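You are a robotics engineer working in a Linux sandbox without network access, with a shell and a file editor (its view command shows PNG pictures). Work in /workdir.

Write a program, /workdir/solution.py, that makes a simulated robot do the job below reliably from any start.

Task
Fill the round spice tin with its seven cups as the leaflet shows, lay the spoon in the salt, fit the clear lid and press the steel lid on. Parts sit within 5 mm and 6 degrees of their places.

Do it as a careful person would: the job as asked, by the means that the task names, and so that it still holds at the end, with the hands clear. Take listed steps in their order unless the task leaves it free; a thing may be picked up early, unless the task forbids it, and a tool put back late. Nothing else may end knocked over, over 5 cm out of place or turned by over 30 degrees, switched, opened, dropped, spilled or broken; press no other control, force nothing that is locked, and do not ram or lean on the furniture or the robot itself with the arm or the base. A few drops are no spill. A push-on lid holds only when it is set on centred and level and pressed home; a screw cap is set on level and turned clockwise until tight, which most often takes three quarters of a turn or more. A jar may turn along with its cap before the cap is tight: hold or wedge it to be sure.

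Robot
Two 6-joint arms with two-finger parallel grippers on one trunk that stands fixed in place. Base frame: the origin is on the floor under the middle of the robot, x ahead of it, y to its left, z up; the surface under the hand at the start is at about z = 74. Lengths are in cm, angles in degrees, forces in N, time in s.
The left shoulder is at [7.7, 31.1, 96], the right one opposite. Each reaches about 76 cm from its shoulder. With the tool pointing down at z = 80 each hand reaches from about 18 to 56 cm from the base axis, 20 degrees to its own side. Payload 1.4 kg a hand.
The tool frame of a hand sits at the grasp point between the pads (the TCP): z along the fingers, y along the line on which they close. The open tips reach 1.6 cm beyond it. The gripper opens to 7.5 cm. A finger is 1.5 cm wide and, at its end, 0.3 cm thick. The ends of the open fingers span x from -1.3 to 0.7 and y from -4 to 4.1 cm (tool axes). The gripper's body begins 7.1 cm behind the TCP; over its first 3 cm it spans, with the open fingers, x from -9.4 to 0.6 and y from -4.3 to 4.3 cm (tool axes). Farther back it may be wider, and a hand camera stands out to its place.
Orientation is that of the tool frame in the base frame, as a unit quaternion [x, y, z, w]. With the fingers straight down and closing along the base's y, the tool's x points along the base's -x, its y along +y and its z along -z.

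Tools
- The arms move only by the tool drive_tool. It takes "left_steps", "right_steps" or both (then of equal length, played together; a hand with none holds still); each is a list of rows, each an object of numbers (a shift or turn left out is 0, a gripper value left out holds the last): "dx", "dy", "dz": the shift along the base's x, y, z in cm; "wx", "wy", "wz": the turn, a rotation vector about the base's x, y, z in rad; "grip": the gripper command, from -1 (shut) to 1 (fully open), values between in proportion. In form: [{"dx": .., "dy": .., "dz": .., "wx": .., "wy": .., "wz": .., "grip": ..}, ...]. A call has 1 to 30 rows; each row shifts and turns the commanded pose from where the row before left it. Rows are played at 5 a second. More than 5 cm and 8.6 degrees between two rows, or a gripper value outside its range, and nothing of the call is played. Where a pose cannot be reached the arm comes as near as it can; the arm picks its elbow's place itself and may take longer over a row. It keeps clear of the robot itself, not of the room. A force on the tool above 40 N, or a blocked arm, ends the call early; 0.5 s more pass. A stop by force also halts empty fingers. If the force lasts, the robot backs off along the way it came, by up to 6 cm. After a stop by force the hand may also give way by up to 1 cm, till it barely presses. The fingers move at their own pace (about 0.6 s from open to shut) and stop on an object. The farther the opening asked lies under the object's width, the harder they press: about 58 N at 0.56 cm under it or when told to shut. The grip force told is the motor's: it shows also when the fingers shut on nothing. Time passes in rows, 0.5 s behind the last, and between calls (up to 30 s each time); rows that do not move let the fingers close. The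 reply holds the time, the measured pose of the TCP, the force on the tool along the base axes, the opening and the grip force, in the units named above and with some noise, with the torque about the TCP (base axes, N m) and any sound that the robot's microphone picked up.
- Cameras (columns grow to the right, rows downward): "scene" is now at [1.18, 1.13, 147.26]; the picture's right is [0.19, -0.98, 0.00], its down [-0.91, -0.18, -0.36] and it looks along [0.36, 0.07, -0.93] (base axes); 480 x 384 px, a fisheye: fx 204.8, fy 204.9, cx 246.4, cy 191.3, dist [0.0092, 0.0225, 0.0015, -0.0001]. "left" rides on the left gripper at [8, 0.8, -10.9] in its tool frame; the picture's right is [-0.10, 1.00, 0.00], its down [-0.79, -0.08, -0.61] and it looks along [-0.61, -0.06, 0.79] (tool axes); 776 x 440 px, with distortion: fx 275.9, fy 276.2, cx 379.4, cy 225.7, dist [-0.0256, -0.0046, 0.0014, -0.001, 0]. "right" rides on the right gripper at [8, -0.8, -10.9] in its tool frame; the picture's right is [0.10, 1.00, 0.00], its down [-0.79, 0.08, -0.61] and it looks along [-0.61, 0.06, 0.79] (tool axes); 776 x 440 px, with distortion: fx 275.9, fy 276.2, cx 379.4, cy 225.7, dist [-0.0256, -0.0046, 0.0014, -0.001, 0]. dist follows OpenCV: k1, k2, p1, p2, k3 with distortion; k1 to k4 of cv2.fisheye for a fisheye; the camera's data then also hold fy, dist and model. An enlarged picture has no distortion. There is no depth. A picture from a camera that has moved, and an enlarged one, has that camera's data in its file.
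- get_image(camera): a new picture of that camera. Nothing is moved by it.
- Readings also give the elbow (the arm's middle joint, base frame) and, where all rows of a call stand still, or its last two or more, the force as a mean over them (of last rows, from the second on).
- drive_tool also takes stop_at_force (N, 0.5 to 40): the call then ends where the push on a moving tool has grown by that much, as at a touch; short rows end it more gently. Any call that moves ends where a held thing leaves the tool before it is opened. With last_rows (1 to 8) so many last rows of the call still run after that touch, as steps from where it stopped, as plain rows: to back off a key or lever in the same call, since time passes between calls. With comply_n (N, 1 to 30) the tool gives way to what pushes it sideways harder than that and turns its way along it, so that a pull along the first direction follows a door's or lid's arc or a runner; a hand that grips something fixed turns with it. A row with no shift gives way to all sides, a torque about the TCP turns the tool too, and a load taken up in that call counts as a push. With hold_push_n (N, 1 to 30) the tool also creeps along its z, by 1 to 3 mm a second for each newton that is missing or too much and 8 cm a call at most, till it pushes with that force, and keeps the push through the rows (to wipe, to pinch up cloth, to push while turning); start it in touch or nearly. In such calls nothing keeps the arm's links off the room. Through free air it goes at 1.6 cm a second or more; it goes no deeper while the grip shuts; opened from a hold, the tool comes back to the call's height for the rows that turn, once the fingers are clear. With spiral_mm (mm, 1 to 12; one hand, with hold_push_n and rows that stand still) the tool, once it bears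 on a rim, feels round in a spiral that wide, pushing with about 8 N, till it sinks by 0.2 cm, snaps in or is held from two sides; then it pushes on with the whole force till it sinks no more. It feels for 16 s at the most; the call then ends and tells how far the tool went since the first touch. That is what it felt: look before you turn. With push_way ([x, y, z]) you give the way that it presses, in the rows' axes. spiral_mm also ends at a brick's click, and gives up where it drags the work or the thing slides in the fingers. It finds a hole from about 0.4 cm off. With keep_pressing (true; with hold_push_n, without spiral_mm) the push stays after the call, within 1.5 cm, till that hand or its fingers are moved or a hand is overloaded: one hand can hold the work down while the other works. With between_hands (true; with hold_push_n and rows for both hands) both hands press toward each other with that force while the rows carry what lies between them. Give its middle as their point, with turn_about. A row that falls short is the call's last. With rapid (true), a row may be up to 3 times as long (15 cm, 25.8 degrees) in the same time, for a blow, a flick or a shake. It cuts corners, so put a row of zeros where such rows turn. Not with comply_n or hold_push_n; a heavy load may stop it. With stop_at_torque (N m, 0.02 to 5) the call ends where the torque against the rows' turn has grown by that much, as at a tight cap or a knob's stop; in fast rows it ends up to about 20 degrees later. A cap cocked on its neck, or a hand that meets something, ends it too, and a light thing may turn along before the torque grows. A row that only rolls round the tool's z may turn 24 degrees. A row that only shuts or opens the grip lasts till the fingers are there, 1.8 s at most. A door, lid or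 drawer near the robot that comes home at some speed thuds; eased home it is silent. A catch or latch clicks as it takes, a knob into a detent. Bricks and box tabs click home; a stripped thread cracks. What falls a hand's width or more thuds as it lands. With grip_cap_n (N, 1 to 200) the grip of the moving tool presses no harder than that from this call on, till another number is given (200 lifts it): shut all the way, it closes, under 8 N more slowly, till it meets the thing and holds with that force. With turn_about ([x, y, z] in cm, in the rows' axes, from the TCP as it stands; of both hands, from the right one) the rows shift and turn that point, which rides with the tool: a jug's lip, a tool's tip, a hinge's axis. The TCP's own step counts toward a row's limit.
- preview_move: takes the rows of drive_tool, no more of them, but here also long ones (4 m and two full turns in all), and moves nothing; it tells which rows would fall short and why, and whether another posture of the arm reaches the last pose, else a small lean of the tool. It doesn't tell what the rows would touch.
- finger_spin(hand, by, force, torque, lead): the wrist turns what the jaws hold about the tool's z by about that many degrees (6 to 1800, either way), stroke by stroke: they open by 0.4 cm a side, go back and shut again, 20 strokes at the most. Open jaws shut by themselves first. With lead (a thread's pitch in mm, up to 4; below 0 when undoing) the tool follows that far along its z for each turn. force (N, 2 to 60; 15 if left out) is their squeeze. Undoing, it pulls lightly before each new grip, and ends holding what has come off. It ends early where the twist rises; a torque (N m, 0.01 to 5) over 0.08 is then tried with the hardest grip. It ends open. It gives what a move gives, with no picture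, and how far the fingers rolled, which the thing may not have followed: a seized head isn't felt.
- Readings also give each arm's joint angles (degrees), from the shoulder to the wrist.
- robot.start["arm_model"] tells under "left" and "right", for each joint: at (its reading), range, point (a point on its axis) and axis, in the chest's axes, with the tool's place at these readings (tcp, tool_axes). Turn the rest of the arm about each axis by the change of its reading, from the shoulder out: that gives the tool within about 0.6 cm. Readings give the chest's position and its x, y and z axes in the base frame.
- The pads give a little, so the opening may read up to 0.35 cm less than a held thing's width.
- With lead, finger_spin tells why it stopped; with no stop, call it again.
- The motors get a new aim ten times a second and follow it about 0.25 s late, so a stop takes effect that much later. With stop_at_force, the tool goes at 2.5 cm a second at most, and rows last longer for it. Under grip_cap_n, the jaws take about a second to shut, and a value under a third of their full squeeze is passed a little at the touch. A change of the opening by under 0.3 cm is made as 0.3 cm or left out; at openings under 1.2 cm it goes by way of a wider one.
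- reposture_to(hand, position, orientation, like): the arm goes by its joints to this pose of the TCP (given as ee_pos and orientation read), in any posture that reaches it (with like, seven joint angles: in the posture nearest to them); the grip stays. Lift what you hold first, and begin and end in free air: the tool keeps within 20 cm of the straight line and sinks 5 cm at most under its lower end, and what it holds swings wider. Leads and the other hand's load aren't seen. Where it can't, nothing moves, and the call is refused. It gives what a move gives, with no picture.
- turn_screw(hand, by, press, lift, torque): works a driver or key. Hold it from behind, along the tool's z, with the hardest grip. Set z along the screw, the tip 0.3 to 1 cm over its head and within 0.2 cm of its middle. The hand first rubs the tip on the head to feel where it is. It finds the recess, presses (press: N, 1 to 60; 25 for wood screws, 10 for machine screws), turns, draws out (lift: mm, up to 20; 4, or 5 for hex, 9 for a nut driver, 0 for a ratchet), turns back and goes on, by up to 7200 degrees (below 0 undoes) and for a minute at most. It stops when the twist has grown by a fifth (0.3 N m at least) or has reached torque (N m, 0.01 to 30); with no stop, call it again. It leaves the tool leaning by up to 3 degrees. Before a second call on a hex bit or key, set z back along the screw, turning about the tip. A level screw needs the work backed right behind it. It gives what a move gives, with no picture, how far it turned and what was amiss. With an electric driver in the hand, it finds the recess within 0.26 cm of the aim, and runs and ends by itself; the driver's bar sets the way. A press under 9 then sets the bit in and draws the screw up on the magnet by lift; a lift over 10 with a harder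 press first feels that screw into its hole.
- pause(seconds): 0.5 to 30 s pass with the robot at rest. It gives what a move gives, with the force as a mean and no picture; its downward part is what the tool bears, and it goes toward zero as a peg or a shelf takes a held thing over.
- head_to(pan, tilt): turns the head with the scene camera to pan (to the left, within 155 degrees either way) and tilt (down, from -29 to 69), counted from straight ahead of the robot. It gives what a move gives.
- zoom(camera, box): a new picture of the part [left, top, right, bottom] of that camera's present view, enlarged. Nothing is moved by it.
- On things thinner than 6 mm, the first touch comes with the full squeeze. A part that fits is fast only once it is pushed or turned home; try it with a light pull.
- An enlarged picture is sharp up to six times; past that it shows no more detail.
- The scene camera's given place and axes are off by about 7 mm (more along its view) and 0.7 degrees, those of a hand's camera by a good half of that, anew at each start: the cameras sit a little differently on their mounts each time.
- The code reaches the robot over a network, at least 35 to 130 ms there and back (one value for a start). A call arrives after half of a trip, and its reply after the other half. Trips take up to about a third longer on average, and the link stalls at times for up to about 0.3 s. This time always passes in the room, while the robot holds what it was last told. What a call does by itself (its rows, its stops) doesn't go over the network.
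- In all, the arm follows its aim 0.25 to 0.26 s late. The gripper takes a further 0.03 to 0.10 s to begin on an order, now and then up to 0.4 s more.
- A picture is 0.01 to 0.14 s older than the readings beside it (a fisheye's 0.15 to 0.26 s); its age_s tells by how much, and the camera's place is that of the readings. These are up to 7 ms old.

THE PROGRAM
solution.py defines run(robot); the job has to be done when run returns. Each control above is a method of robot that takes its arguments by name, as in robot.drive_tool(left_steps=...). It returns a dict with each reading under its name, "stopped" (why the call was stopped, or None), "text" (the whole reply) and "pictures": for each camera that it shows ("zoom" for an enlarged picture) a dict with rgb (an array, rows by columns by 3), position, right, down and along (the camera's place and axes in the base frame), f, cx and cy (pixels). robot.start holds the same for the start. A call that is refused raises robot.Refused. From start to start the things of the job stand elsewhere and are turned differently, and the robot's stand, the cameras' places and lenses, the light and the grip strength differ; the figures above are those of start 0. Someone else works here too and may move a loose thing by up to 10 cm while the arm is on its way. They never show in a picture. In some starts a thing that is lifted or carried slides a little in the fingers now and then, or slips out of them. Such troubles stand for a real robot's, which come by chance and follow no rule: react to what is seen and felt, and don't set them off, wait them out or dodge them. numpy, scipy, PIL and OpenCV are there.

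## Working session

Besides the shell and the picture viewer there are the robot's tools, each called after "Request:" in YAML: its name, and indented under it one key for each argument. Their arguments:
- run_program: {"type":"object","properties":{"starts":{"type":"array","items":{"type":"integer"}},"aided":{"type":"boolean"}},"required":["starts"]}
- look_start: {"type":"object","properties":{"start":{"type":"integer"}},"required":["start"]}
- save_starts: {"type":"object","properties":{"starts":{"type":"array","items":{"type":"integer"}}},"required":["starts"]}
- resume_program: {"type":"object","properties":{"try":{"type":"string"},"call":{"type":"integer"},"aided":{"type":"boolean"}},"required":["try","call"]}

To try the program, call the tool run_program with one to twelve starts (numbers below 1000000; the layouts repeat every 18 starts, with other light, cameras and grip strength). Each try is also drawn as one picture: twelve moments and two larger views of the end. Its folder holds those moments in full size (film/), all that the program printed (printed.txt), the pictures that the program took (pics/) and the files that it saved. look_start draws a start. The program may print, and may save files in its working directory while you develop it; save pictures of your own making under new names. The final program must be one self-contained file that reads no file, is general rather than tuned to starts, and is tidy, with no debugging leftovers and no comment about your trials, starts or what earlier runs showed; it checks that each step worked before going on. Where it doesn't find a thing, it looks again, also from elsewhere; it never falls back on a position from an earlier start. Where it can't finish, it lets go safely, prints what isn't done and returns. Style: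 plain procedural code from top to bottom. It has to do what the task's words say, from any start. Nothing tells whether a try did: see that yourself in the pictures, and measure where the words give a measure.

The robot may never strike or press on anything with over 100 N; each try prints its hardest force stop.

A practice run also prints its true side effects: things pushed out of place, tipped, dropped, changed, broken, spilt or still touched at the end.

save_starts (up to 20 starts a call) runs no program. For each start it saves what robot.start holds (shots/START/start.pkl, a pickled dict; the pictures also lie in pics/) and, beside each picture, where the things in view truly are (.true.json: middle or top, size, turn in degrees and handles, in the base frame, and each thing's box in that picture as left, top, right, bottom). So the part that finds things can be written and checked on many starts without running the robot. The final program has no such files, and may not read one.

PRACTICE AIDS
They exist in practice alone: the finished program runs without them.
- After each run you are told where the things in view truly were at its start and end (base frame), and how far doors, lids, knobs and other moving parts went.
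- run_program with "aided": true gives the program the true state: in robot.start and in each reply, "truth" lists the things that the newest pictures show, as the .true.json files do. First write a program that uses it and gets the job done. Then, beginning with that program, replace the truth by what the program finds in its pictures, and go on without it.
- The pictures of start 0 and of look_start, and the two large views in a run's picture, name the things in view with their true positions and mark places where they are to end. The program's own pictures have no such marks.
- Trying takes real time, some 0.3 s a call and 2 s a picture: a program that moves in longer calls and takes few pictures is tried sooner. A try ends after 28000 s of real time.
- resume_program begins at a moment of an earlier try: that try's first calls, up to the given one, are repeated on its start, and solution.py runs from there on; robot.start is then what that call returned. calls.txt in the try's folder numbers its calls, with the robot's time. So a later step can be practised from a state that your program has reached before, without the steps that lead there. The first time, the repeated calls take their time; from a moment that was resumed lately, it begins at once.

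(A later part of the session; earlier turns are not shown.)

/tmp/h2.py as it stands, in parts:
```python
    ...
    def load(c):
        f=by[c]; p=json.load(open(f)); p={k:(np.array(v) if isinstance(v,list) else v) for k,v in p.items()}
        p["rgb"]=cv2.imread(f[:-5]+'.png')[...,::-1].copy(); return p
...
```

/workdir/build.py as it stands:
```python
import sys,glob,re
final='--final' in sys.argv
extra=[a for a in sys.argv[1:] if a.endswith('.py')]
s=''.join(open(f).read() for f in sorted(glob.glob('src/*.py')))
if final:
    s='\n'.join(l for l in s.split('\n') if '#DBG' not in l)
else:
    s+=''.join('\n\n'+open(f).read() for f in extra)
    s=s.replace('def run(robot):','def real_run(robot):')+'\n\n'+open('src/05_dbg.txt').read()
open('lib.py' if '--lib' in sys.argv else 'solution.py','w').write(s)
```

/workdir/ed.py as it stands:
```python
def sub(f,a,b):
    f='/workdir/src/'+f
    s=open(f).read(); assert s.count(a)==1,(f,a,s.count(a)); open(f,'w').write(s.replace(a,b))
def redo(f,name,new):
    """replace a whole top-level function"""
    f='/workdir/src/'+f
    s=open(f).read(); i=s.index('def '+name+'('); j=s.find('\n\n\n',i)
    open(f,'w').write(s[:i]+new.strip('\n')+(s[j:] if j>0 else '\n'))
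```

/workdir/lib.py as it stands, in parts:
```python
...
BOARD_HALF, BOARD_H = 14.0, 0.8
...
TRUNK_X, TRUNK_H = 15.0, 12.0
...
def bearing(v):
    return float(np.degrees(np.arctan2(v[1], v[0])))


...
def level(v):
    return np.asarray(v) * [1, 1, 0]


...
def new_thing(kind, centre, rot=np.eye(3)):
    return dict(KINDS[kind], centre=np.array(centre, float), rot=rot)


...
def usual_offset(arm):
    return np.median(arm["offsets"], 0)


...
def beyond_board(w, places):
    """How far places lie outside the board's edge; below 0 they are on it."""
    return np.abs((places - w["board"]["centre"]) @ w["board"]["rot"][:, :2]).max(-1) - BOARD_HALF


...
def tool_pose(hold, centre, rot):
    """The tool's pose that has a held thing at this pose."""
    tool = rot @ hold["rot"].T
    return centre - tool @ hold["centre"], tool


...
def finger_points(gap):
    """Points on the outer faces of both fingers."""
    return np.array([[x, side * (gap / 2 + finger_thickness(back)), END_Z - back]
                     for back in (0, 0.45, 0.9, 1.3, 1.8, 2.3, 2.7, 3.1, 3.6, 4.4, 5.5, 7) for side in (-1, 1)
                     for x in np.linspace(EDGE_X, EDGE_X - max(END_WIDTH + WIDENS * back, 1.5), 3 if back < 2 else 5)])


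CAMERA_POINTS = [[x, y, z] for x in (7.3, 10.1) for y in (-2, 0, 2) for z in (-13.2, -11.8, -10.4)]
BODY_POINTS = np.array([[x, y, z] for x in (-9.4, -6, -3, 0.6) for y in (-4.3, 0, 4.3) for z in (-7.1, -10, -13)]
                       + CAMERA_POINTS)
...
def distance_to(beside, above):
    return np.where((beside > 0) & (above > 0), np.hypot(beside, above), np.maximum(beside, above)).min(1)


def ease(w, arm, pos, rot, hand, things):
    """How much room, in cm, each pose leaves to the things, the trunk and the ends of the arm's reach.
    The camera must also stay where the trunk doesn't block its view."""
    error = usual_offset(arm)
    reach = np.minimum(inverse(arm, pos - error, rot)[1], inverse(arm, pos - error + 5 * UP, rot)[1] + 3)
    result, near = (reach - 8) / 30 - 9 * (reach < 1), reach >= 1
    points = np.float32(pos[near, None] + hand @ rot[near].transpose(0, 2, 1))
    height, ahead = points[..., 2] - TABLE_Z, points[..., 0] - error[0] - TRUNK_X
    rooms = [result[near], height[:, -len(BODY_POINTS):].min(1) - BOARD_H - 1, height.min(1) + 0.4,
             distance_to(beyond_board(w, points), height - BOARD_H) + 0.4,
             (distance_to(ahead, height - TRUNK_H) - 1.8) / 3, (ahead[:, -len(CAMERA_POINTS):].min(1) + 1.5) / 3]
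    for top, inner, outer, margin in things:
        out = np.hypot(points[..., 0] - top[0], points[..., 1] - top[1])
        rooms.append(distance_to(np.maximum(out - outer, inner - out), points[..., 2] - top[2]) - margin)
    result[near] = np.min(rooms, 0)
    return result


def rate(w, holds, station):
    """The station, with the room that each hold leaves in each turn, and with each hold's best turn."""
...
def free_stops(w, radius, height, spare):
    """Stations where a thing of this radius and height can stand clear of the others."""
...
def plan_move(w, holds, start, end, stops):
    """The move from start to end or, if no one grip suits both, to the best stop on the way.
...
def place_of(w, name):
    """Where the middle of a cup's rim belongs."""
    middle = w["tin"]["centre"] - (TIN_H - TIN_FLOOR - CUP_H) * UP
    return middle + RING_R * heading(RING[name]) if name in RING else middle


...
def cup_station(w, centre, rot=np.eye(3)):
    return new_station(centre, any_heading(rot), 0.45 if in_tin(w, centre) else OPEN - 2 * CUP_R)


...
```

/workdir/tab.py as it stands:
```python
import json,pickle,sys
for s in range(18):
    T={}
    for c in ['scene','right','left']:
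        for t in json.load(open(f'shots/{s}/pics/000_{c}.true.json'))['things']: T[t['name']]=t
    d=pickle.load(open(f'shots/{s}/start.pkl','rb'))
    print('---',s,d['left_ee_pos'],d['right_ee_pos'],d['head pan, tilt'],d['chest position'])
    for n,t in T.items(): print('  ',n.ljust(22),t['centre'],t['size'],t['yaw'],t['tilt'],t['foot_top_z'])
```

```bash
cd /workdir; grep -l "plan_move" t*.py x*.py tab.py | xargs ls -t | head -5; f=$(grep -l "plan_move" t*.py x*.py tab.py | xargs ls -t | head -1); cat $f; cat src/70_spoon.py
```

```text
x11.py
t18.py
x8.py
t11.py
_ap = approach
BIASES = [[0.45, 0, 0], [-0.45, 0, 0], [0, 0.45, 0], [0, -0.45, 0], [0.6, 0.3, 0], [0,0,0]]
def approach(w, arm, station, stages, look):
    ok = _ap(w, arm, station, stages, look)
    if ok and arm["loaded"] and BIASES:
        dbg("==== BIAS", BIASES[0])
        arm["offset"] = arm["offset"] - np.array(BIASES.pop(0))
    return ok
def press_home(w, arm):
    dbg("WOULD PRESS")
_sr = set_on_rim
def many(w, arm, station):
    while BIASES:
        ok = _sr(w, arm, station)
        dbg("RESULT", ok, w["snapped"])
        if w["snapped"] or not BIASES or not holding(arm): break
        rise(w, arm, 1.5, 0.5); rise(w, arm, 3, 1.5)
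    return True
def run(robot):
    w = new_world(robot)
    survey(w, find_lid, "steel lid")
    lid = w["steel lid"]
    move = plan_move(w, lid_holds("steel lid"), new_station(lid["centre"], any_heading(lid["rot"]), 3), lid_place(w, "steel lid"), [])
    show_move(w, "spice tin lid", move)
    take(w, move, lid, 45)
    deliver(w, move, [], many)
    lid_on_tin(w, "steel lid")


# ---------------------------------------------------------------- the spoon

SPOON_MIDDLE = np.array([(HANDLE_END - BOWL_R) / 2, 0, 0])
# With the bowl behind the fingers a picture can't tell the spoon's distance, so its depth in them is kept.
BOWL_HIDDEN = {"slides": np.array([0.6, 0.15, 0.04, 0, 7, 0])}
BY_ENDS, BY_BOWL = {"slides": np.array([0.2, 0.6, 0.5, 20, 3, 9])}, {"slides": np.array([0.6, 0.5, 0.6, 10, 12, 9])}
SPOON_HOLDS = [new_hold("spoon", hand, 2 * HANDLE_HALF, pitch, np.array([0, 0, END_Z - depth]), yaw,
                        np.array([2.2, 0, 0]), odd=(0.5 - depth) * 1.2 + yaw / 2000) | sight
               for hand in HANDS for yaw, sight in ((0, {}), (180, BOWL_HIDDEN))
               for pitch in range(-10, 50, 5) for depth in (0.5, 0.3)]
END_HOLDS = [new_hold("spoon", hand, BOWL_R + HANDLE_END, pitch, np.array([x, 0, END_Z - 0.5]), yaw, SPOON_MIDDLE)
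             | BY_ENDS for hand in HANDS for yaw in (-90, 90) for pitch in range(-50, 60, 5) for x in (-0.1, 0.3)]
BOWL_HOLDS = [new_hold("spoon", hand, 2 * BOWL_R, pitch, np.array([0, 0, END_Z - 0.6]), yaw, odd=0.35) | BY_BOWL
              for hand in HANDS for yaw in (-150, -30, 0, 30, 150, 180) for pitch in range(-40, 50, 10)]


def spoon_place(w):
    """The station where the spoon lies in the middle of the salt."""
    place = w["cups"]["salt"]["centre"] - SALT_DEPTH * UP + SPOON_H * UP - spin(SPOON_BEARING) @ SPOON_MIDDLE
    return dict(new_station(place, spin(SPOON_BEARING), 0.7), place=place)


def come_to_rest(w, spoon):
    """The spoon, slid along the head camera's line of sight to where it rests on the table or the board.
    Away from the board's edge it lies flat."""
    eye, on_board = w["lens"]["scene"]["position"] - w["head_error"], beyond_board(w, outline_of(spoon)[:, 0]) < 0
    if tilt_of(spoon) < 16 and on_board.all() == on_board.any():
        spoon = dict(spoon, rot=spin(bearing(spoon["rot"][:, 0])))
    for z in np.arange(TABLE_Z, TABLE_Z + 4, 0.05):
        centre = eye + (spoon["centre"] - eye) * (z - eye[2]) / (spoon["centre"][2] - eye[2])
        points = outline_of(dict(spoon, centre=centre))[:, 0]
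        if (points[:, 2] > TABLE_Z + BOARD_H * (beyond_board(w, points) < -0.3) - 0.1).all():
            break
    return dict(spoon, centre=centre)


def spoon_viewpoints(w, spoon):
    """Up to four (arm, position, turn) from which a hand's camera sees the spoon, each from another side.
    Those that look along the handle come first."""
    looks, offs = [hold for hold in SPOON_HOLDS[::2] if 14 < angle(hold["rot"][2], -UP) < 41], np.arange(-80, 81, 20)
    station = new_station(spoon["centre"] + 5.5 * UP, [spin(bearing(spoon["rot"][:, 0]) + off) for off in offs], 6)
    rooms, chosen = rate(w, looks, station)["rooms"], []
    scores = np.minimum(rooms, 0.3) - np.abs(offs) / 150 - [[abs(look["rot"][0, 2] + 0.5) / 2] for look in looks]
    for k, j in zip(*np.unravel_index(np.argsort(-scores, axis=None), scores.shape)):
        pos, rot = tool_pose(looks[k], station["centre"], station["turns"][j])
        if rooms[k, j] > 0 and all(angle(rot[:, 1], other[:, 1]) > 35 for _, _, other in chosen):
            chosen.append((w[looks[k]["hand"]], pos, rot))
    return chosen[:4]


def study_spoon(w, spoon):
    """The spoon with its tilt, which only a hand's camera can tell; None if that doesn't find it."""
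    yaw = bearing(spoon["rot"][:, 0])
    for arm, pos, rot in spoon_viewpoints(w, spoon):
        dbg("study", arm["hand"], wrap(yaw_of(rot) - yaw), angle(rot[:, 2], -UP))  #DBG
        park(w, w[arm["other"]])
        if not travel(w, arm, pos, rot):
            return None
        if len(arm["fingers"]) < 4:
            sight_fingers(w, arm)
        view = hand_view(w, arm, around(spoon, (3, 3, 2, 0, 0, 0)))
        bowls = [bowl for bowl in grey_patches(view, spoon["centre"], 8) if apart(bowl, spoon["centre"]) < 4]
        seen = fit_spoon(view, bowls[:2], (yaw - 12, yaw + 12), 1.8)
        if seen:
            spoon = come_to_rest(w, dict(seen, centre=spoon["centre"]))
            correct(arm, dict(seen, rot=spoon["rot"]), spoon)
            dbg("spoon", spoon["centre"] + spoon["rot"] @ (SPOON_MIDDLE - 0.45 * UP), "yaw", bearing(spoon["rot"][:, 0]), "pitch/roll", np.degrees(np.arcsin(spoon["rot"][2, :2])))  #DBG
            return spoon
    w["in vain"].append(spoon["centre"])
    return None


def move_spoon(w):
    """Take the spoon to the salt, or first lay it where another grip can take it there."""
    spoon, w["spoon"] = w["spoon"], None
    inside = in_tin(w, spoon["centre"])
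    spoon = spoon if inside else study_spoon(w, spoon)
    if not spoon:
        return
    stops = free_stops(w, HANDLE_END, SPOON_H, 1.6)
    start = dict(new_station(spoon["centre"], spoon["rot"], 0.9 if inside else 1.8), by_touch=not inside)
    awkward = bool(w["failed"]) or tilt_of(spoon) > 20 or rate(w, SPOON_HOLDS, start)["room"].max() < 0.15
    move = plan_move(w, SPOON_HOLDS + (END_HOLDS + BOWL_HOLDS) * int(awkward), start, spoon_place(w), stops)
    show_move(w, "little spice spoon", move)  #DBG
    if take(w, move, spoon, 15):
        deliver(w, move, stops, set_in_tin, ((4.8, 0.15), (2.4, 0.1)), -0.35 * heading(SPOON_BEARING))
    else:
        let_go(w, w[move["hold"]["hand"]], start)


def spoon_in_cup(plan, cup):
    """The spoon that best fits a cup's picture, lying in it or caught on the rim by either end.
    It must have room there, and its flat handle must show evenly bright, which a shadow doesn't."""
    flat, spoons = cup["centre"] + (SPOON_H - SALT_DEPTH) * UP, []
    handle = np.array([[[x, y, 0] for x in np.linspace(1.3, 3.1, 10) for y in (-0.2, 0, 0.2)]])
    for pitch, lift, out in ((0, 0, 0), (-0.5, 0.2, 0.5), (0.45, 1.5, -0.9)):
        for yaw in range(0, 360, 30):
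            bowl, rot = flat + lift * UP - (SPOON_MIDDLE[0] - out) * heading(yaw), spin(yaw) @ turn([0, pitch, 0])
            spoon = fit_thing(plan, new_thing("spoon", bowl, rot), (0.6, 0.7, 0.1, 5, 6, 18))
            x, y, z = (outline_of(spoon)[:, 0] - cup["centre"]).T
            uneven = sample(plan["tones"], project(plan, spoon["centre"] + handle @ spoon["rot"].T))[..., 0].std()
            if (np.hypot(x, y)[z < -0.5] < CUP_R - CUP_WALL).all():
                spoons.append(dict(spoon, cover=spoon["cover"] - uneven - abs(pitch) / 15))
    return max(spoons, default=None, key=lambda spoon: spoon["cover"])


def find_spoon_again(w, plan):
    """Find the spoon at its place; else in the salt cup or outside the tin, whichever shows more clearly."""
    if not find_cups(w, plan):
        return False
    place, salt = spoon_place(w), w["cups"]["salt"]
    w["spoon"] = fit_thing(plan, new_thing("spoon", place["place"], place["turns"][0]), (0.6, 0.6, 0.1, 0, 0, 14))
    dbg("flat?", w["spoon"]["cover"], w["spoon"]["centre"] - place["place"], bearing(w["spoon"]["rot"][:, 0]))  #DBG
    if w["spoon"]["cover"] < 0.6 or not lies_right(w["spoon"], salt):
        inside = spoon_in_cup(plan, salt)
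        dbg("in salt?", *([inside["cover"], inside["centre"] - place["place"], bearing(inside["rot"][:, 0]), tilt_of(inside)] if inside else []))  #DBG
        outside = w["spoon"]["cover"] - 0.15 * misses(w, w["spoon"]) if find_spoon(w, plan) else 0
        if inside and inside["cover"] > max(outside - 0.1, 0.52):
            w["spoon"] = inside
    return bool(w["spoon"])


def lies_right(spoon, under):
    """Whether the spoon lies level, turned as the leaflet shows, and centred on the thing under it."""
    middle = spoon["centre"] + spoon["rot"] @ SPOON_MIDDLE
    return (apart(middle, under["centre"]) < 0.4 and tilt_of(spoon) < 12
            and abs(wrap(bearing(spoon["rot"][:, 0]) - SPOON_BEARING)) < 5)


def lay_spoon(w):
    """Lay the spoon in the salt, looking after each move, and slide back any cup that this has pushed."""
    for moves_left in range(10, -1, -1):
        if not survey(w, find_spoon_again):
            break
        astray = first_astray(w)
        if not astray and lies_right(w["spoon"], w["tin"]):
            return True
        if not moves_left:
            break
        if astray and lies_right(w["spoon"], w["cups"]["salt"]):
            slide_cup(w, astray)
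        else:
            move_spoon(w)
    return False
```

```bash
cd /workdir; cat src/25_survey.py | grep -v "#DBG"; cat t18.py | head -40
```

```text
# ---------------------------------------------------------------- the head camera

def scene_view(w, points):
    head = w["lens"]["scene"]
    picture = zoom_on(w, "scene", head["position"], camera_axes(head), points)
    view = new_view(picture, picture["position"] - w["head_error"], camera_axes(picture))
    return view


def plan_view(eye, views):
    """The whole table, as a camera at the head's place would show it looking straight down."""
    x, y = np.mgrid[SURVEY_X[1]:SURVEY_X[0]:-0.09, SURVEY_Y[1]:SURVEY_Y[0]:-0.09]
    points, rgb = np.stack([x, y, 0 * x + 77], -1), np.zeros(x.shape + (3,), np.uint8)
    inmost = np.full(x.shape, -1e9)
    for view in views:
        px = project(view, points)
        inside = np.minimum(px, np.array(view["rgb"].shape[1::-1]) - px).min(-1)
        rgb[inside > inmost] = sample(view["rgb"], px)[inside > inmost]
        inmost = np.maximum(inside, inmost)
    picture = {"rgb": rgb, "f": (eye[2] - 77) / 0.09,
               "cx": (SURVEY_Y[1] - eye[1]) / 0.09, "cy": (SURVEY_X[1] - eye[0]) / 0.09}
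    return new_view(picture, eye, -np.eye(3)[[1, 0, 2]])


def at_height(view, px, z):
    """The point at this height that a pixel shows."""
    ray = np.r_[(px - view["middle"]) / view["f"], 1] @ view["axes"]
    return view["eye"] + ray * (z - view["eye"][2]) / ray[2]


def peaks(score, count, spacing):
    """The pixels where a map is highest, one from each hill."""
    score, found = score.copy(), []
    for _ in range(count):
        found.append(np.unravel_index(score.argmax(), score.shape)[::-1])
        cv2.circle(score, [int(v) for v in found[-1]], spacing, -9, -1)
    return np.array(found)


def likely_places(plan, kind, z, count, yaws=(0,)):
    """Where in the plan view a thing's outline, in one of these headings, meets most edges."""
    maps, middle, scores = widened(edge_maps(plan), 3), np.array([45, 10, z]), []
    maps = maps - 0.5 * np.array([cv2.blur(m, (21, 21)) for m in maps])
    pad = np.pad(maps, ((0, 0), (130, 130), (130, 130)))
    for yaw in yaws:
        outline = outline_of(new_thing(kind, middle, spin(yaw)))
        points, _, across = edges_of(plan, outline[::max(len(outline) // 40, 1)] * [[1], [1], [0]])
        spots = np.round((project(plan, points) - project(plan, middle)) / 2).astype(int) + 130
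        scores.append(sum(pad[way, v:v + maps.shape[1], u:u + maps.shape[2]]
                          for way, (u, v) in zip(way_of(across), spots)))
    return [new_thing(kind, at_height(plan, 2 * np.array([u, v]), z), spin(yaws[np.argmax([s[v, u] for s in scores])]))
            for u, v in peaks(np.max(scores, 0), count, 18)]


def slid_to(view, thing, z):
    """The thing, moved along the line of sight to this height."""
    return dict(thing, centre=at_height(view, project(view, thing["centre"]), z))


def tone_round(view, thing, radii):
    return tone_at(view, np.concatenate([circle(thing["centre"], thing["rot"][:, 2], r, 24) for r in radii]))


def on_wood(view, thing, radii):
    return tone_round(view, thing, radii)[1] < WOOD


def best_fit(view, guesses, limits, least):
    best = max((fit_thing(view, guess, limits) for guess in guesses), key=lambda t: t["cover"], default=None)
    return best if best and best["cover"] > least else None


def apart(a, b):
    return size(level(a - b))


def in_tin(w, place):
    return apart(place, w["tin"]["centre"]) < TIN_R


def beyond_board(w, places):
    """How far places lie outside the board's edge; below 0 they are on it."""
    return np.abs((places - w["board"]["centre"]) @ w["board"]["rot"][:, :2]).max(-1) - BOARD_HALF


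def ground_at(w, place):
    return TABLE_Z + BOARD_H * (beyond_board(w, place) < 0)


def bare_spots(w, plan):
    """Spots on the board, and on the table from its near corner to the tin, that show bare wood."""
    board, steps = w["board"], np.linspace(-1, 1, 5) * (BOARD_HALF - 4.5)
    tin_y = (w["tin"]["centre"] - board["centre"]) @ board["rot"][:, 1]
    spots = [[x, y, 0] for x in steps for y in steps]
    spots += [[1 - BOARD_HALF, y * np.sign(tin_y), -BOARD_H] for y in np.arange(BOARD_HALF + 5, abs(tin_y) + 5, 4)]
    spots = board["centre"] + spots @ board["rot"].T
    woods = [sample(plan["tones"], project(plan, circle(spot, UP, 3.6, 24))[None])[0, :, 1] < WOOD for spot in spots]
    return [spot for spot, wood in zip(spots, woods) if wood.mean() > 0.8]


def balance_light(plan, place):
    """Take the strength and the colour of the light out of the plan view, going by the table round a place."""
    points = np.array([circle(place, UP, radius, 40) for radius in range(12, 19)])
    table = np.median(sample(plan["rgb"], project(plan, points)), (0, 1))
    plan["tones"] = tones(plan["rgb"] * TABLE_RGB / np.maximum(table, 1))


def find_tin(w, plan):
    """Find the tin and the board; the tin's known height also tells how high the camera is."""
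    guesses = [guess for guess in likely_places(plan, "tin", TABLE_Z + TIN_H, 3)
               if "tin" not in w or apart(guess["centre"], w["tin"]["centre"]) < 13]
    tin = best_fit(plan, guesses, (1, 1, 2.5, 0, 0, 0), 0.45)
    if not tin:
        return False
    w["head_error"] = (tin["centre"][2] - TABLE_Z - TIN_H) * UP
    plan["eye"] = plan["eye"] - w["head_error"]
    w["tin"] = dict(tin, centre=tin["centre"] - w["head_error"])
    balance_light(plan, w["tin"]["centre"] - TIN_H * UP)
    guesses = [guess for guess in likely_places(plan, "board", TABLE_Z + BOARD_H, 3, range(-45, 45, 3))
               if on_wood(plan, guess, (4, 8, 12))]
    board = best_fit(plan, guesses[:1], (1, 1, 1, 0, 0, 3), 0.3)
    if board:
        w["board"] = slid_to(plan, board, TABLE_Z + BOARD_H)
        w["spots"] = bare_spots(w, plan)
    return bool(board)


def rim_in_sight(w, thing, eye):
    """As much of the rim of a thing in the tin as shows over the tin's wall."""
    rim, top = outline_of(thing), w["tin"]["centre"]
    passing = eye + (rim[:, 0] - eye) * (top[2] - eye[2]) / (thing["centre"][2] - eye[2])
    return rim[np.linalg.norm(passing - top, axis=1) < TIN_R - 0.3]


def fit_in_tin(w, view, thing, reach, depth):
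    """A thing that lies level in the tin, as the part of its rim that is in sight shows it."""
    rim = moved(rim_in_sight(w, thing, view["eye"]), np.eye(3), -thing["centre"])
    return dict(fit_thing(view, dict(thing, outline=rim), (reach, reach, depth, 0, 0, 0)), outline=thing["outline"])


def standing(w, plan, cup):
    """A cup that was roughly found, set upright on its ground unless the picture shows that it leans."""
    if not in_tin(w, cup["centre"]):
        if tilt_of(cup) > 7:
            return slid_to(plan, cup, TABLE_Z + BOARD_H / 2 + CUP_H)
        return slid_to(plan, new_thing("cup", cup["centre"]), ground_at(w, cup["centre"]) + CUP_H)
    upright = slid_to(plan, new_thing("cup", cup["centre"]), TABLE_Z + TIN_FLOOR + CUP_H)
    seen = fit_in_tin(w, plan, upright, 0.8, 0)
    if tilt_of(cup) > 7 and seen["cover"] < cup["cover"] - 0.2:
        return slid_to(plan, cup, upright["centre"][2] + 1)
    return seen


def misses(w, thing):
    """How often a hand's camera has looked in vain where a thing seems to be."""
    return sum(apart(thing["centre"], place) < 2 for place in w["in vain"])


def find_cups(w, plan):
    """Find the seven cups by their rims and tell them apart by the colours of their spices."""
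    cups = [fit_thing(plan, guess, (0.7, 0.7, 1.2, 22, 22, 0)) for guess in likely_places(plan, "cup", 78.4, 16)
            if in_tin(w, guess["centre"]) or on_wood(plan, guess, (3.5, 4.2))]
    seen = np.array([tone_round(plan, cup, (0.6, 1.2, 1.7)) for cup in cups]).reshape(-1, 3)
    doubt, cast = np.array([max(0.6 - cup["cover"], 0) for cup in cups]), ZERO
    for _ in range(3):
        errors = seen - np.array([SPICE_TONES[name] for name in CUPS])[:, None]
        costs = np.linalg.norm((errors - cast) * [0.4, 1, 1.5], axis=-1) + doubt + 0.02 * np.arange(len(cups))
        names, chosen = linear_sum_assignment(costs + [0.1 * misses(w, cup) for cup in cups])
        cast = np.median(errors[names, chosen], 0)
    w["cups"] = {CUPS[name]: standing(w, plan, cups[k]) for name, k in zip(names, chosen) if costs[name, k] < 0.65}
    return len(w["cups"]) == len(CUPS)


def grey_patches(view, place, count):
    """Points at the height of a place where the picture has grey patches the size of the spoon's bowl."""
    scale = view["f"] / ((place - view["eye"]) @ view["axes"][2])
    blue = cv2.GaussianBlur(view["tones"][..., 1], (0, 0), 0.25 * scale)
    patches = cv2.morphologyEx(blue, cv2.MORPH_TOPHAT, np.ones((int(2.6 * scale) | 1,) * 2, np.uint8))
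    patches = cv2.GaussianBlur(patches, (0, 0), 0.35 * scale)
    return [at_height(view, px, place[2]) for px in peaks(patches, count, int(1.5 * scale))]


def fit_spoon(view, bowls, yaws, depth):
    """The spoon with its bowl at one of these places, by its outline and by the grey within its bowl."""
    guesses = [new_thing("spoon", bowl, spin(yaw) @ turn([roll, 0, 0]))
               for bowl in bowls for yaw in yaws for roll in (-0.7, 0, 0.7)]
    spoons = [fit_thing(view, guess, (0.6, 0.6, depth, 24, 18, 18)) for guess in guesses]
    for spoon in spoons:
        out = heading(np.linspace(45, 315, 24)) @ spoon["rot"].T
        inside, outside = sample(view["tones"], project(view, spoon["centre"] + [0.8 * out, 1.35 * out]))[..., 1]
        spoon["cover"] = 0.7 * spoon["cover"] + 0.3 * np.clip((inside - outside) / 0.3, 0, 1).mean()
    best = max(spoons, key=lambda spoon: spoon["cover"], default=None)
    return best if best and best["cover"] > 0.55 else None


def find_spoon(w, plan):
    """Find the spoon on the board or on the table round the board and the tin."""
    tin = w["tin"]["centre"]
    bowls = [bowl for bowl in grey_patches(plan, w["board"]["centre"] + 0.5 * UP, 90)
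             if min(apart(bowl, tin), apart(at_height(plan, project(plan, bowl), tin[2]), tin)) > TIN_R + 0.8
             and (beyond_board(w, bowl) < 14 or apart(bowl, tin) < 24)
             and on_wood(plan, new_thing("spoon", bowl), (1.8, 2.4))
             and all(apart(bowl, cup["centre"]) > CUP_R + 2 for cup in w["cups"].values())]
    spoons = filter(None, (fit_spoon(plan, [bowl], range(0, 360, 30), 0.1) for bowl in bowls[:3]))
    w["spoon"] = max(spoons, default=None, key=lambda spoon: spoon["cover"] - 0.15 * misses(w, spoon))
    return bool(w["spoon"])


def find_lid(w, plan, kind):
    """Find a lid that lies outside the tin."""
    guesses = [guess for guess in likely_places(plan, kind, TABLE_Z + 0.5 + LIDS[kind]["top"], 4)
               if apart(guess["centre"], w["tin"]["centre"]) > 2 * TIN_R - 2]
    guesses = [guess for guess in guesses if has_knob(plan, guess, kind)]
    w[kind] = best_fit(plan, guesses, (1, 1, 1.5, 4, 4, 0), 0.5)
    return bool(w[kind])


def has_knob(view, lid, kind):
    knob = dict(lid, centre=lid["centre"] + 0.6 * LIDS[kind]["knob"] * UP)
    return tone_round(view, knob, (0.3, 0.6))[0] < tone_round(view, knob, (2.5, 3.5))[0] - 0.2


def survey(w, find=None, *what):
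    """Picture the whole table and find the tin and what is asked for; if need be, with the head turned."""
    for hand in HANDS:
        park(w, w[hand])
    for pan, tilt in HEAD_POSES:
        if w["head"] != (pan, tilt):
            w["robot"].head_to(pan=pan, tilt=tilt)
            w["robot"].pause(seconds=0.5)
            w["head"], w["lens"]["scene"] = (pan, tilt), w["robot"].get_image(camera="scene")["pictures"]["scene"]
        w["head_error"] = ZERO
        tiles = [scene_view(w, np.array([[x + a, y + b, 77.0] for a in (-1, 18, 37) for b in (-1, 18, 37)]))
                 for x in range(*SURVEY_X, 36) for y in range(*SURVEY_Y, 36)]
        plan = plan_view(tiles[0]["eye"], tiles)
        if find_tin(w, plan) and (not find or find(w, plan, *what)):
            return True
    return False
from lib import *
import pickle,time,sys
from multiprocessing import Pool
ROT={4:(-11,-6),10:(-15,0),15:(-10,6),2:(6,-56),6:(-8,54),9:(9,-27),13:(9,-5)}
def nm(m): h=m['hold']; return '%s%s y%d p%d %.2f'%(h['hand'][0],'E' if h['width']>3 else 'B' if h['width']>2 else '',round(wrap(yaw_of(h['rot'].T))),round(np.degrees(np.arcsin(-h['rot'][0,2]))),m['room'])
def job(a):
    s,w=a
    w['failed']=[]; t=w['T']['little spice spoon']; p,r=ROT.get(s%18,(0,0)); t0=time.time()
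    for h in HANDS: w[h]['offsets']=[level(w['tin']['centre']-w['T']['round spice tin']['centre'])]
    w['cups']={n:new_thing('cup',place_of(w,n)) for n in CUPS}
    sp=dict(new_thing('spoon',w['spoon']['centre']),rot=spin(t['yaw'])@turn([0,-np.radians(p),0])@turn([np.radians(r),0,0])); w['spoon']=None
    sp=come_to_rest(w,sp); o=[' '.join('%s%d/%d'%(a['hand'][0],round(wrap(yaw_of(r)-t['yaw'])),round(angle(r[:,2],-UP))) for a,p,r in spoon_viewpoints(w,sp))]
    for k in range(3):
        stops=free_stops(w,HANDLE_END,SPOON_H,1.6); start=new_station(sp['centre'],sp['rot'],1.8)
        awk=tilt_of(sp)>20 or rate(w,SPOON_HOLDS,start)['room'].max()<0.15
        m=plan_move(w,SPOON_HOLDS+(END_HOLDS+BOWL_HOLDS)*int(awk),start,spoon_place(w),stops)
        o.append(nm(m))
        if 'place' in m['end']:
            o.append(str([round(float(rate(w,[m['hold']],dict(m['end'],centre=m['end']['place']+z*UP))['room'][0]),2) for z in (.2,.4)])); break
        sp=new_thing('spoon',m['end']['centre'],m['end']['rot'])
    return ' '.join(map(str,(s,t['tilt'],' > '.join(o),'%.0fs'%(time.time()-t0))))
W=[a for a in sorted(pickle.load(open('/tmp/worlds.pkl','rb')),key=lambda a:a[0]%18) if len(sys.argv)<2 or str(a[0]%18) in sys.argv[1:]]
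print('\n'.join(Pool(2).map(job,W)))
```

```bash
cd /workdir; ls -la /tmp/worlds.pkl; grep -l "worlds.pkl" *.py; python3 - <<'E'
import pickle
W=pickle.load(open('/tmp/worlds.pkl','rb'))
print(len(W),[s for s,w in W]); w=W[0][1]; print(w.keys()); print(w['left'].keys()); print({k:(v['centre'].round(1)) for k,v in w['cups'].items()})
E
```

```text
-rw-r--r-- 1 agent agent 217425 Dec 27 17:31 /tmp/worlds.pkl
t11.py
t13.py
t17.py
t18.py
t25.py
t35.py
t37.py
19 [1, 3, 4, 5, 10, 11, 14, 15, 16, 17, 20, 24, 0, 2, 6, 7, 9, 12, 13]
dict_keys(['lens', 'head', 'cups', 'spoon', 'left', 'right', 'head_error', 'tin', 'board', 'spots', 'clear lid', 'steel lid', 'T'])
dict_keys(['at', 'range', 'point', 'axis', 'home', 'home_rot', 'shoulder', 'stand_off', 'upper', 'fore', 'crank', 'link', 'wrist', 'sense', 'pos', 'gap', 'rot', 'hand', 'offset', 'tilt', 'offsets', 'slack', 'parked', 'loaded', 'fingers', 'eye', 'eye_as_read', 'axes'])
{'salt': array([34. , 17.9, 78.4]), 'fennel': array([59.1,  7.2, 78.8]), 'chilli': array([66.7, 16.3, 78.4]), 'turmeric': array([47.8, 31.9, 78.4]), 'cumin': array([59.1, 16.2, 78.8]), 'coriander': array([50.7, 19.3, 78.8]), 'mustard': array([57.6, 27.8, 78.8])}
```

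```bash
cd /workdir; cp lib.py oldlib.py; python3 - <<'E'
from ed import *
sub('40_plan.py','''    rooms = [result[near], height[:, -len(BODY_POINTS):].min(1) - BOARD_H - 1, height.min(1) + 0.4,
             distance_to(beyond_board(w, points), height - BOARD_H) + 0.4,
             (distance_to(ahead, height - TRUNK_H) - 1.8) / 3, (ahead[:, -len(CAMERA_POINTS):].min(1) + 1.5) / 3]
''','''    off_trunk = distance_to(ahead, height - TRUNK_H) - 1.8
    rooms = [result[near], height[:, -len(BODY_POINTS):].min(1) - BOARD_H - 1, height.min(1) + 0.4,
             distance_to(beyond_board(w, points), height - BOARD_H) + 0.4,
             off_trunk / 3, off_trunk / 15 + 0.15, (ahead[:, -len(CAMERA_POINTS):].min(1) + 1.5) / 3]
''')
E
python3 build.py --lib; cat > t61.py <<'E'
import lib, oldlib, pickle, sys, copy, numpy as np
from multiprocessing import Pool
def plan(L,w):
    w=copy.deepcopy(w); w['failed']=[]; out=[]
    for h in L.HANDS: w[h]['offsets']=[L.level(w['tin']['centre']-w['T']['round spice tin']['centre'])]
    for name in L.CUPS:
        for k in range(3):
            cup=w['cups'].pop(name)
            place,stops=L.place_of(w,name),L.free_stops(w,L.CUP_R,L.CUP_H,2)
            end=dict(L.cup_station(w,place+0.3*L.UP),place=place)
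            if L.rate(w,L.CUP_HOLDS,end)['room'].max()<0.18: end['centre']=place+1.1*L.UP
            m=L.plan_move(w,L.CUP_HOLDS,L.cup_station(w,cup['centre'],cup['rot']),end,stops)
            h=m['hold']; ds=[]
            for st in (m['start'],m['end']):
                pos,rot=L.tool_pose(h,st['centre'],st['rot'])
                p=pos+np.r_[L.finger_points(7.5),L.BODY_POINTS]@rot.T
                ds.append(L.distance_to((p[:,0]-15-L.usual_offset(w[h['hand']])[0])[None],(p[:,2]-86)[None])[0])
            out.append('%s %s p%d y%d r%.2f d%.1f/%.1f%s'%(name[:3],h['hand'][0],round(np.degrees(np.arcsin(-h['rot'][0,2]))),L.bearing(m['start']['rot'][:,0]),m['room'],*ds,'' if 'place' in m['end'] else ' STOP'))
            w['cups'][name]=L.new_thing('cup',place if 'place' in m['end'] else m['end']['centre'])
            if 'place' in m['end']: break
    return out
def job(a):
    s,w=a
    o,n=plan(oldlib,w),plan(lib,w)
    return '%d\n  old %s\n  new %s'%(s%18,[x for x in o if x not in n],[x for x in n if x not in o]) if o!=n else '%d same'%(s%18)
W=sorted(pickle.load(open('/tmp/worlds.pkl','rb')),key=lambda a:a[0]%18)
print('\n'.join(Pool(2).map(job,W)))
E
time python3 t61.py
```

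```text
0
  old ['sal l p30 y-95 r0.60 d5.5/16.8', 'cum l p15 y-15 r0.60 d22.9/4.8 STOP', 'cum r p35 y105 r0.37 d5.3/23.8', 'cor l p15 y-5 r0.60 d21.6/4.8 STOP', 'cor r p5 y55 r0.32 d4.5/17.3', 'mus l p15 y105 r0.60 d4.7/4.8 STOP', 'mus r p10 y65 r0.20 d5.0/10.6']
  new ['sal l p25 y-89 r0.40 d5.5/16.9', 'cum l p30 y-15 r0.47 d19.5/6.6 STOP', 'cum r p35 y89 r0.37 d5.4/23.8', 'cor l p30 y-5 r0.47 d18.1/6.6 STOP', 'cor r p5 y65 r0.32 d5.5/17.3', 'mus l p25 y89 r0.42 d5.8/6.2 STOP', 'mus r p10 y89 r0.20 d5.4/10.6']
1
  old ['sal r p25 y60 r0.60 d7.7/19.3', 'fen l p30 y-25 r0.60 d28.3/9.9 STOP', 'fen r p10 y-19 r0.60 d10.5/23.8', 'tur r p35 y5 r0.38 d5.5/23.5', 'cum l p25 y-15 r0.60 d28.6/10.6 STOP', 'cum r p35 y5 r0.37 d5.5/29.4', 'cor r p5 y-19 r0.32 d11.2/22.8', 'mus r p10 y-9 r0.20 d9.6/16.2']
  new ['sal r p25 y79 r0.60 d10.8/19.3', 'fen l p30 y-25 r0.60 d28.3/12.1 STOP', 'fen r p10 y119 r0.60 d13.5/23.8', 'tur r p35 y-45 r0.38 d9.0/23.5', 'cum l p25 y-15 r0.60 d28.6/11.6 STOP', 'cum r p35 y-45 r0.37 d9.0/29.4', 'cor r p5 y-29 r0.32 d11.7/22.8', 'mus r p10 y-40 r0.20 d11.3/16.2']
2
  old ['fen l p25 y-15 r0.60 d29.2/9.3 STOP', 'fen l p20 y-40 r0.28 d10.1/26.9', 'chi l p25 y5 r0.60 d29.1/9.3 STOP', 'chi r p35 y45 r0.38 d9.1/28.4', 'tur l p40 y25 r0.25 d9.4/28.1', 'cor r p10 y40 r0.20 d11.4/27.8']
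  new ['fen l p25 y-15 r0.60 d29.2/11.8 STOP', 'fen l p20 y-50 r0.28 d11.6/26.9', 'chi l p25 y5 r0.60 d29.1/11.8 STOP', 'chi r p35 y59 r0.38 d12.1/28.4', 'tur l p40 y-45 r0.25 d12.3/28.1', 'cor r p10 y45 r0.20 d12.0/27.8']
2
  old ['fen l p25 y-15 r0.60 d29.0/9.3 STOP', 'fen l p20 y-40 r0.28 d10.1/26.9', 'chi l p25 y5 r0.60 d28.9/9.3 STOP', 'chi r p35 y45 r0.38 d9.0/28.4', 'tur l p40 y-35 r0.25 d10.6/28.1', 'cor r p10 y40 r0.20 d11.4/27.8', 'mus r p10 y40 r0.20 d11.4/20.5']
  new ['fen l p25 y-15 r0.60 d29.0/11.8 STOP', 'fen l p20 y-50 r0.28 d11.6/26.9', 'chi l p25 y5 r0.60 d28.9/11.8 STOP', 'chi r p35 y59 r0.38 d12.1/28.4', 'tur l p40 y-45 r0.25 d12.3/28.1', 'cor r p10 y45 r0.20 d12.0/27.8', 'mus r p10 y45 r0.20 d12.0/20.5']
3
  old ['tur l p35 y65 r0.38 d5.5/17.9', 'cor l p0 y34 r0.25 d5.0/18.4', 'mus l p10 y24 r0.20 d10.0/10.6']
  new ['tur l p35 y-80 r0.38 d7.1/17.9', 'cor l p0 y54 r0.25 d6.5/18.4', 'mus l p10 y43 r0.20 d12.1/10.6']
4
  old ['sal r p50 y143 r0.60 d3.6/12.1', 'cor l p15 y-15 r0.60 d11.1/4.8 STOP', 'cor r p5 y55 r0.32 d4.4/17.3', 'mus l p10 y35 r0.20 d4.2/10.6']
  new ['sal r p45 y148 r0.28 d3.7/12.1', 'cor l p30 y-50 r0.47 d11.6/6.9 STOP', 'cor r p5 y65 r0.32 d5.4/17.3', 'mus l p10 y89 r0.20 d8.5/10.6']
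5
  old ['fen l p30 y-25 r0.59 d28.5/9.1 STOP', 'fen r p30 y35 r0.59 d7.6/26.7', 'chi l p50 y-5 r0.46 d33.9/8.0 STOP', 'chi r p35 y40 r0.38 d8.3/26.2', 'cum l p50 y-10 r0.60 d34.1/10.1 STOP', 'cum r p35 y29 r0.37 d6.9/31.6', 'cor l p25 y-9 r0.60 d19.4/8.4 STOP', 'cor r p5 y15 r0.32 d11.2/25.0', 'mus l p25 y0 r0.60 d9.8/8.4 STOP', 'mus r p10 y25 r0.20 d10.2/18.3']
  new ['fen l p30 y-25 r0.59 d28.5/12.2 STOP', 'fen r p30 y59 r0.59 d12.2/26.7', 'chi l p50 y-5 r0.46 d33.9/12.7 STOP', 'chi r p35 y59 r0.38 d12.2/26.2', 'cum l p50 y-10 r0.60 d34.1/11.4 STOP', 'cum r p35 y50 r0.37 d10.0/31.6', 'cor l p25 y-9 r0.60 d19.1/8.8 STOP', 'cor r p5 y0 r0.32 d11.3/25.0', 'mus l p25 y40 r0.60 d11.8/8.8 STOP', 'mus r p10 y29 r0.20 d10.5/18.3']
6
  old ['cum r p35 y-40 r0.38 d7.9/32.2', 'cor r p45 y45 r0.60 d23.2/9.1 STOP', 'cor r p5 y5 r0.32 d10.8/25.4', 'mus r p10 y9 r0.20 d9.3/18.7']
  new ['cum r p35 y59 r0.38 d11.8/32.2', 'cor r p45 y45 r0.60 d23.2/12.6 STOP', 'cor r p5 y35 r0.32 d11.8/25.4', 'mus r p10 y35 r0.20 d10.6/18.7']
6
  old ['cum r p35 y50 r0.38 d9.5/32.2', 'cor r p45 y45 r0.60 d22.8/11.2 STOP', 'cor r p5 y5 r0.32 d10.7/25.4', 'mus r p10 y9 r0.20 d9.2/18.7']
  new ['cum r p35 y59 r0.38 d11.7/32.2', 'cor r p45 y45 r0.60 d22.8/12.5 STOP', 'cor r p5 y35 r0.32 d11.7/25.4', 'mus r p10 y35 r0.20 d10.4/18.7']
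7
  old ['fen l p45 y-19 r0.60 d31.0/10.0 STOP', 'fen r p10 y0 r0.60 d10.2/25.2', 'chi l p50 y-15 r0.55 d37.3/9.8 STOP', 'chi r p35 y-9 r0.38 d5.3/25.4', 'tur r p35 y50 r0.38 d11.4/24.9', 'cum r p35 y50 r0.38 d9.7/31.0', 'cor r p5 y5 r0.32 d10.8/24.2', 'mus l p40 y25 r0.60 d7.0/9.3 STOP', 'mus r p10 y9 r0.20 d9.4/17.5']
  new ['fen l p45 y-19 r0.60 d31.0/12.5 STOP', 'fen r p10 y-40 r0.60 d11.6/25.2', 'chi l p50 y-15 r0.55 d37.3/12.3 STOP', 'chi r p35 y-55 r0.38 d10.7/25.4', 'tur r p35 y55 r0.38 d12.4/24.9', 'cum r p35 y55 r0.38 d10.7/31.0', 'cor r p5 y0 r0.32 d10.9/24.2', 'mus l p40 y-55 r0.60 d11.8/9.3 STOP', 'mus r p10 y-25 r0.20 d9.8/17.5']
9
  old ['fen l p40 y-15 r0.60 d30.9/4.6 STOP', 'fen r p25 y45 r0.59 d4.5/23.6', 'cum l p35 y-5 r0.60 d33.7/5.9 STOP', 'cum r p5 y40 r0.32 d7.5/28.2', 'cor l p15 y9 r0.60 d22.9/8.1 STOP', 'cor r p5 y40 r0.32 d7.5/22.2', 'mus l p15 y14 r0.60 d5.7/8.1 STOP', 'mus r p10 y40 r0.20 d6.3/15.6']
  new ['fen l p40 y-15 r0.60 d30.9/11.2 STOP', 'fen r p25 y89 r0.59 d10.5/23.6', 'cum l p35 y-5 r0.60 d33.7/10.6 STOP', 'cum r p5 y65 r0.32 d10.5/28.2', 'cor l p15 y9 r0.60 d22.9/10.4 STOP', 'cor r p5 y65 r0.32 d10.5/22.2', 'mus l p15 y84 r0.60 d11.5/10.4 STOP', 'mus r p10 y89 r0.20 d10.4/15.6']
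10
  old ['sal r p15 y131 r0.60 d9.3/8.6', 'chi l p40 y-5 r0.25 d11.3/7.2', 'tur r p35 y150 r0.38 d3.4/9.8', 'cor l p15 y-9 r0.60 d6.3/4.4 STOP', 'cor r p5 y59 r0.32 d8.4/9.4']
  new ['sal r p15 y136 r0.60 d9.4/11.6', 'chi l p40 y-19 r0.25 d11.8/7.2', 'tur r p35 y155 r0.30 d4.0/9.8', 'cor l p15 y-65 r0.60 d11.8/8.6 STOP', 'cor r p5 y65 r0.32 d8.7/9.4']
11
  old ['fen l p25 y-15 r0.60 d29.3/4.9 STOP', 'fen l p10 y-59 r0.60 d4.9/16.9', 'tur l p35 y74 r0.38 d8.9/16.6', 'cor l p15 y-19 r0.60 d4.5/4.2 STOP', 'cor r p5 y125 r0.32 d3.3/16.0']
  new ['fen l p25 y-15 r0.60 d29.3/11.9 STOP', 'fen l p10 y-9 r0.60 d13.9/16.9', 'tur l p35 y95 r0.38 d9.8/16.6', 'cor l p25 y-89 r0.46 d10.2/6.5 STOP', 'cor r p5 y89 r0.32 d5.6/16.0']
12
  old ['sal r p15 y40 r0.60 d9.0/10.2', 'tur r p35 y70 r0.38 d5.0/12.3', 'cor l p15 y-14 r0.60 d7.8/6.3 STOP', 'cor r p5 y45 r0.32 d6.5/11.8']
  new ['sal r p15 y59 r0.60 d11.8/12.0', 'tur r p35 y140 r0.38 d7.2/12.3', 'cor l p15 y-59 r0.60 d12.3/8.5 STOP', 'cor r p5 y65 r0.32 d8.6/11.8']
13
  old ['fen l p50 y-15 r0.60 d33.8/8.4 STOP', 'fen r p35 y35 r0.52 d6.5/29.1', 'cor r p5 y25 r0.32 d11.0/27.2', 'mus l p15 y-9 r0.60 d9.8/12.3 STOP', 'mus r p10 y29 r0.20 d10.0/20.5']
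  new ['fen l p50 y-15 r0.60 d33.8/12.1 STOP', 'fen r p35 y65 r0.52 d12.5/29.1', 'cor r p5 y35 r0.32 d11.6/27.2', 'mus l p15 y-40 r0.60 d11.8/12.3 STOP', 'mus r p10 y50 r0.20 d12.2/20.5']
14
  old ['chi l p40 y-15 r0.60 d32.8/9.7 STOP', 'cum l p35 y-5 r0.60 d30.7/5.7 STOP', 'cum r p35 y80 r0.37 d10.0/28.8', 'cor l p20 y-5 r0.60 d18.9/8.5 STOP', 'cor r p5 y29 r0.32 d6.9/22.2', 'mus l p15 y4 r0.60 d10.2/8.2 STOP', 'mus r p10 y35 r0.20 d6.0/15.6']
  new ['chi l p40 y-15 r0.60 d32.8/15.1 STOP', 'cum l p35 y-5 r0.60 d30.7/10.6 STOP', 'cum r p35 y89 r0.37 d10.6/28.8', 'cor l p20 y-5 r0.60 d18.9/10.1 STOP', 'cor r p5 y70 r0.32 d10.6/22.2', 'mus l p15 y33 r0.60 d12.1/10.6 STOP', 'mus r p10 y89 r0.20 d10.6/15.6']
15
  old ['fen l p30 y-19 r0.60 d28.7/9.4 STOP', 'fen r p30 y40 r0.60 d8.1/25.9', 'chi l p25 y0 r0.60 d29.4/9.9 STOP', 'chi r p35 y40 r0.38 d8.1/25.4', 'cum l p40 y-9 r0.60 d35.0/8.0 STOP', 'cor r p5 y9 r0.32 d10.8/24.2', 'mus l p15 y5 r0.60 d10.7/8.7 STOP']
  new ['fen l p30 y-19 r0.60 d28.7/12.3 STOP', 'fen r p30 y55 r0.60 d10.9/25.9', 'chi l p25 y0 r0.60 d29.4/11.7 STOP', 'chi r p35 y55 r0.38 d10.9/25.4', 'cum l p40 y-9 r0.57 d35.3/8.2 STOP', 'cor r p5 y0 r0.32 d11.0/24.2', 'mus l p15 y29 r0.60 d11.6/8.7 STOP']
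16
  old ['tur l p35 y-75 r0.38 d8.6/17.9']
  new ['tur l p35 y-80 r0.38 d8.9/17.9']
17
  old ['cum l p30 y-15 r0.60 d23.9/8.0 STOP', 'cum r p35 y85 r0.38 d9.6/29.0', 'cor l p30 y-19 r0.60 d16.0/8.0 STOP', 'cor r p5 y19 r0.32 d5.8/22.2', 'mus l p20 y0 r0.60 d9.9/7.8 STOP', 'mus r p10 y29 r0.20 d5.0/15.6']
  new ['cum l p30 y-15 r0.60 d23.9/9.6 STOP', 'cum r p35 y89 r0.38 d9.9/29.0', 'cor l p30 y-19 r0.60 d16.0/9.6 STOP', 'cor r p5 y65 r0.32 d10.0/22.2', 'mus l p20 y-40 r0.60 d11.9/9.4 STOP', 'mus r p10 y89 r0.20 d10.1/15.6']
real	3m17.672s
user	5m54.364s
sys	0m0.175s
```

```bash
cd /workdir; cp old/src_v17/40_plan.py src/40_plan.py; sed -i 's/(distance_to(ahead, height - TRUNK_H) - 1.8) \/ 3/(distance_to(ahead, height - TRUNK_H) - 3.2) \/ 3/' src/40_plan.py; python3 build.py --lib; python3 t61.py | cut -c1-420; sed 's/from lib import/from oldlib import/' t18.py > t18o.py; python3 t18o.py 0 4 8 9 10 11 12 17;  python3 t18.py 0 4 8 9 10 11 12 17
```

```text
0
  old ['cum l p15 y-15 r0.60 d22.9/4.8 STOP', 'cum r p35 y105 r0.37 d5.3/23.8', 'cor l p15 y-5 r0.60 d21.6/4.8 STOP', 'cor r p5 y55 r0.32 d4.5/17.3', 'mus l p15 y105 r0.60 d4.7/4.8 STOP', 'mus r p10 y65 r0.20 d5.0/10.6']
  new ['cum l p15 y-15 r0.60 d22.9/5.4 STOP', 'cum r p35 y100 r0.37 d5.3/23.8', 'cor l p15 y-5 r0.60 d21.6/5.4 STOP', 'cor r p5 y65 r0.32 d5.5/17.3', 'mus l p15 y95 r0.60 d5.4/5.4 STOP', 'mus r p10 y89 r0.20 d5.4/10.6']
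1
  old ['tur r p35 y5 r0.38 d5.5/23.5', 'cum r p35 y5 r0.37 d5.5/29.4']
  new ['tur r p35 y0 r0.38 d5.6/23.5', 'cum r p35 y0 r0.37 d5.6/29.4']
2 same
2 same
3
  old ['cor l p0 y34 r0.25 d5.0/18.4']
  new ['cor l p0 y44 r0.25 d5.8/18.4']
4
  old ['sal r p50 y143 r0.60 d3.6/12.1', 'cor l p15 y-15 r0.60 d11.1/4.8 STOP', 'cor r p5 y55 r0.32 d4.4/17.3', 'mus l p10 y35 r0.20 d4.2/10.6']
  new ['sal r p50 y148 r0.38 d4.4/11.9', 'cor l p15 y-15 r0.60 d11.1/5.3 STOP', 'cor r p5 y65 r0.32 d5.4/17.3', 'mus l p10 y50 r0.20 d5.9/10.6']
5 same
6 same
6 same
7
  old ['chi r p35 y-9 r0.38 d5.3/25.4']
  new ['chi r p35 y-19 r0.38 d5.7/25.4']
9
  old ['fen l p40 y-15 r0.60 d30.9/4.6 STOP', 'fen r p25 y45 r0.59 d4.5/23.6']
  new ['fen l p40 y-15 r0.60 d30.9/5.6 STOP', 'fen r p25 y55 r0.59 d6.3/23.6']
10
  old ['tur r p35 y150 r0.38 d3.4/9.8', 'cor l p15 y-9 r0.60 d6.3/4.4 STOP', 'mus l p10 y89 r0.20 d3.5/2.9']
  new ['tur r p35 y155 r0.26 d4.0/9.8', 'cor l p15 y-9 r0.60 d6.3/5.6 STOP', 'mus l p0 y55 r0.44 d4.5/7.5 STOP', 'mus r p5 y59 r0.18 d8.2/4.3']
11
  old ['fen l p25 y-15 r0.60 d29.3/4.9 STOP', 'fen l p10 y-59 r0.60 d4.9/16.9', 'cor l p15 y-19 r0.60 d4.5/4.2 STOP', 'cor r p5 y125 r0.32 d3.3/16.0']
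  new ['fen l p25 y-15 r0.60 d29.3/5.7 STOP', 'fen l p10 y-65 r0.60 d5.7/16.9', 'cor l p20 y-45 r0.60 d5.8/5.2 STOP', 'cor r p5 y89 r0.32 d5.6/16.0']
12
  old ['tur r p35 y70 r0.38 d5.0/12.3']
  new ['tur r p35 y85 r0.38 d5.7/12.3']
13 same
14 same
15 same
16 same
17
  old ['mus r p10 y29 r0.20 d5.0/15.6']
  new ['mus r p10 y40 r0.20 d6.0/15.6']
0 0 r0/30 l180/15 r-40/30 l140/30 > r y-180 p-5 0.46 > [0.47, 0.47] 0s
4 14 l0/30 r-180/30 r-140/30 l40/30 > r y-180 p-5 0.46 > [0.47, 0.47] 0s
9 31 l0/30 l-160/30 r40/30 r-40/25 > rE y90 p30 0.60 > l y0 p35 0.31 > [0.31, 0.31] 19s
10 15 l100/40 > rB y-180 p-30 0.17 > l y0 p40 0.19 > [0.32, 0.32] 20s
11 0 l-180/30 l0/25 l40/30 r-140/30 > l y0 p25 0.28 > [0.3, 0.31] 0s
12 0 l40/35 r-20/40 l100/30 r-60/35 > rE y-90 p-30 0.04 > r y-180 p0 0.40 > [0.4, 0.44] 13s
17 0 l0/30 r-180/30 r-140/30 l40/30 > r y-180 p-5 0.46 > [0.47, 0.47] 0s
0 0 r0/30 l160/15 r-40/30 l120/30 > r y-180 p-10 0.45 > [0.45, 0.45] 0s
4 14 l0/30 r-180/30 r-140/30 l40/30 > r y-180 p-5 0.46 > [0.47, 0.47] 0s
9 31 l0/30 l-160/30 r40/30 l-40/20 > rE y90 p30 0.55 > l y0 p35 0.31 > [0.31, 0.31] 18s
10 15  > lB y-180 p-40 0.06 > l y0 p35 0.31 > [0.31, 0.31] 19s
11 0 l-180/30 l0/25 r-140/30 l40/30 > l y0 p25 0.28 > [0.3, 0.31] 0s
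12 0  > rB y150 p-20 0.00 > r y0 p20 0.21 > [0.22, 0.28] 13s
17 0 l0/30 r-180/30 l40/30 r-140/30 > r y-180 p-5 0.46 > [0.47, 0.47] 0s
```

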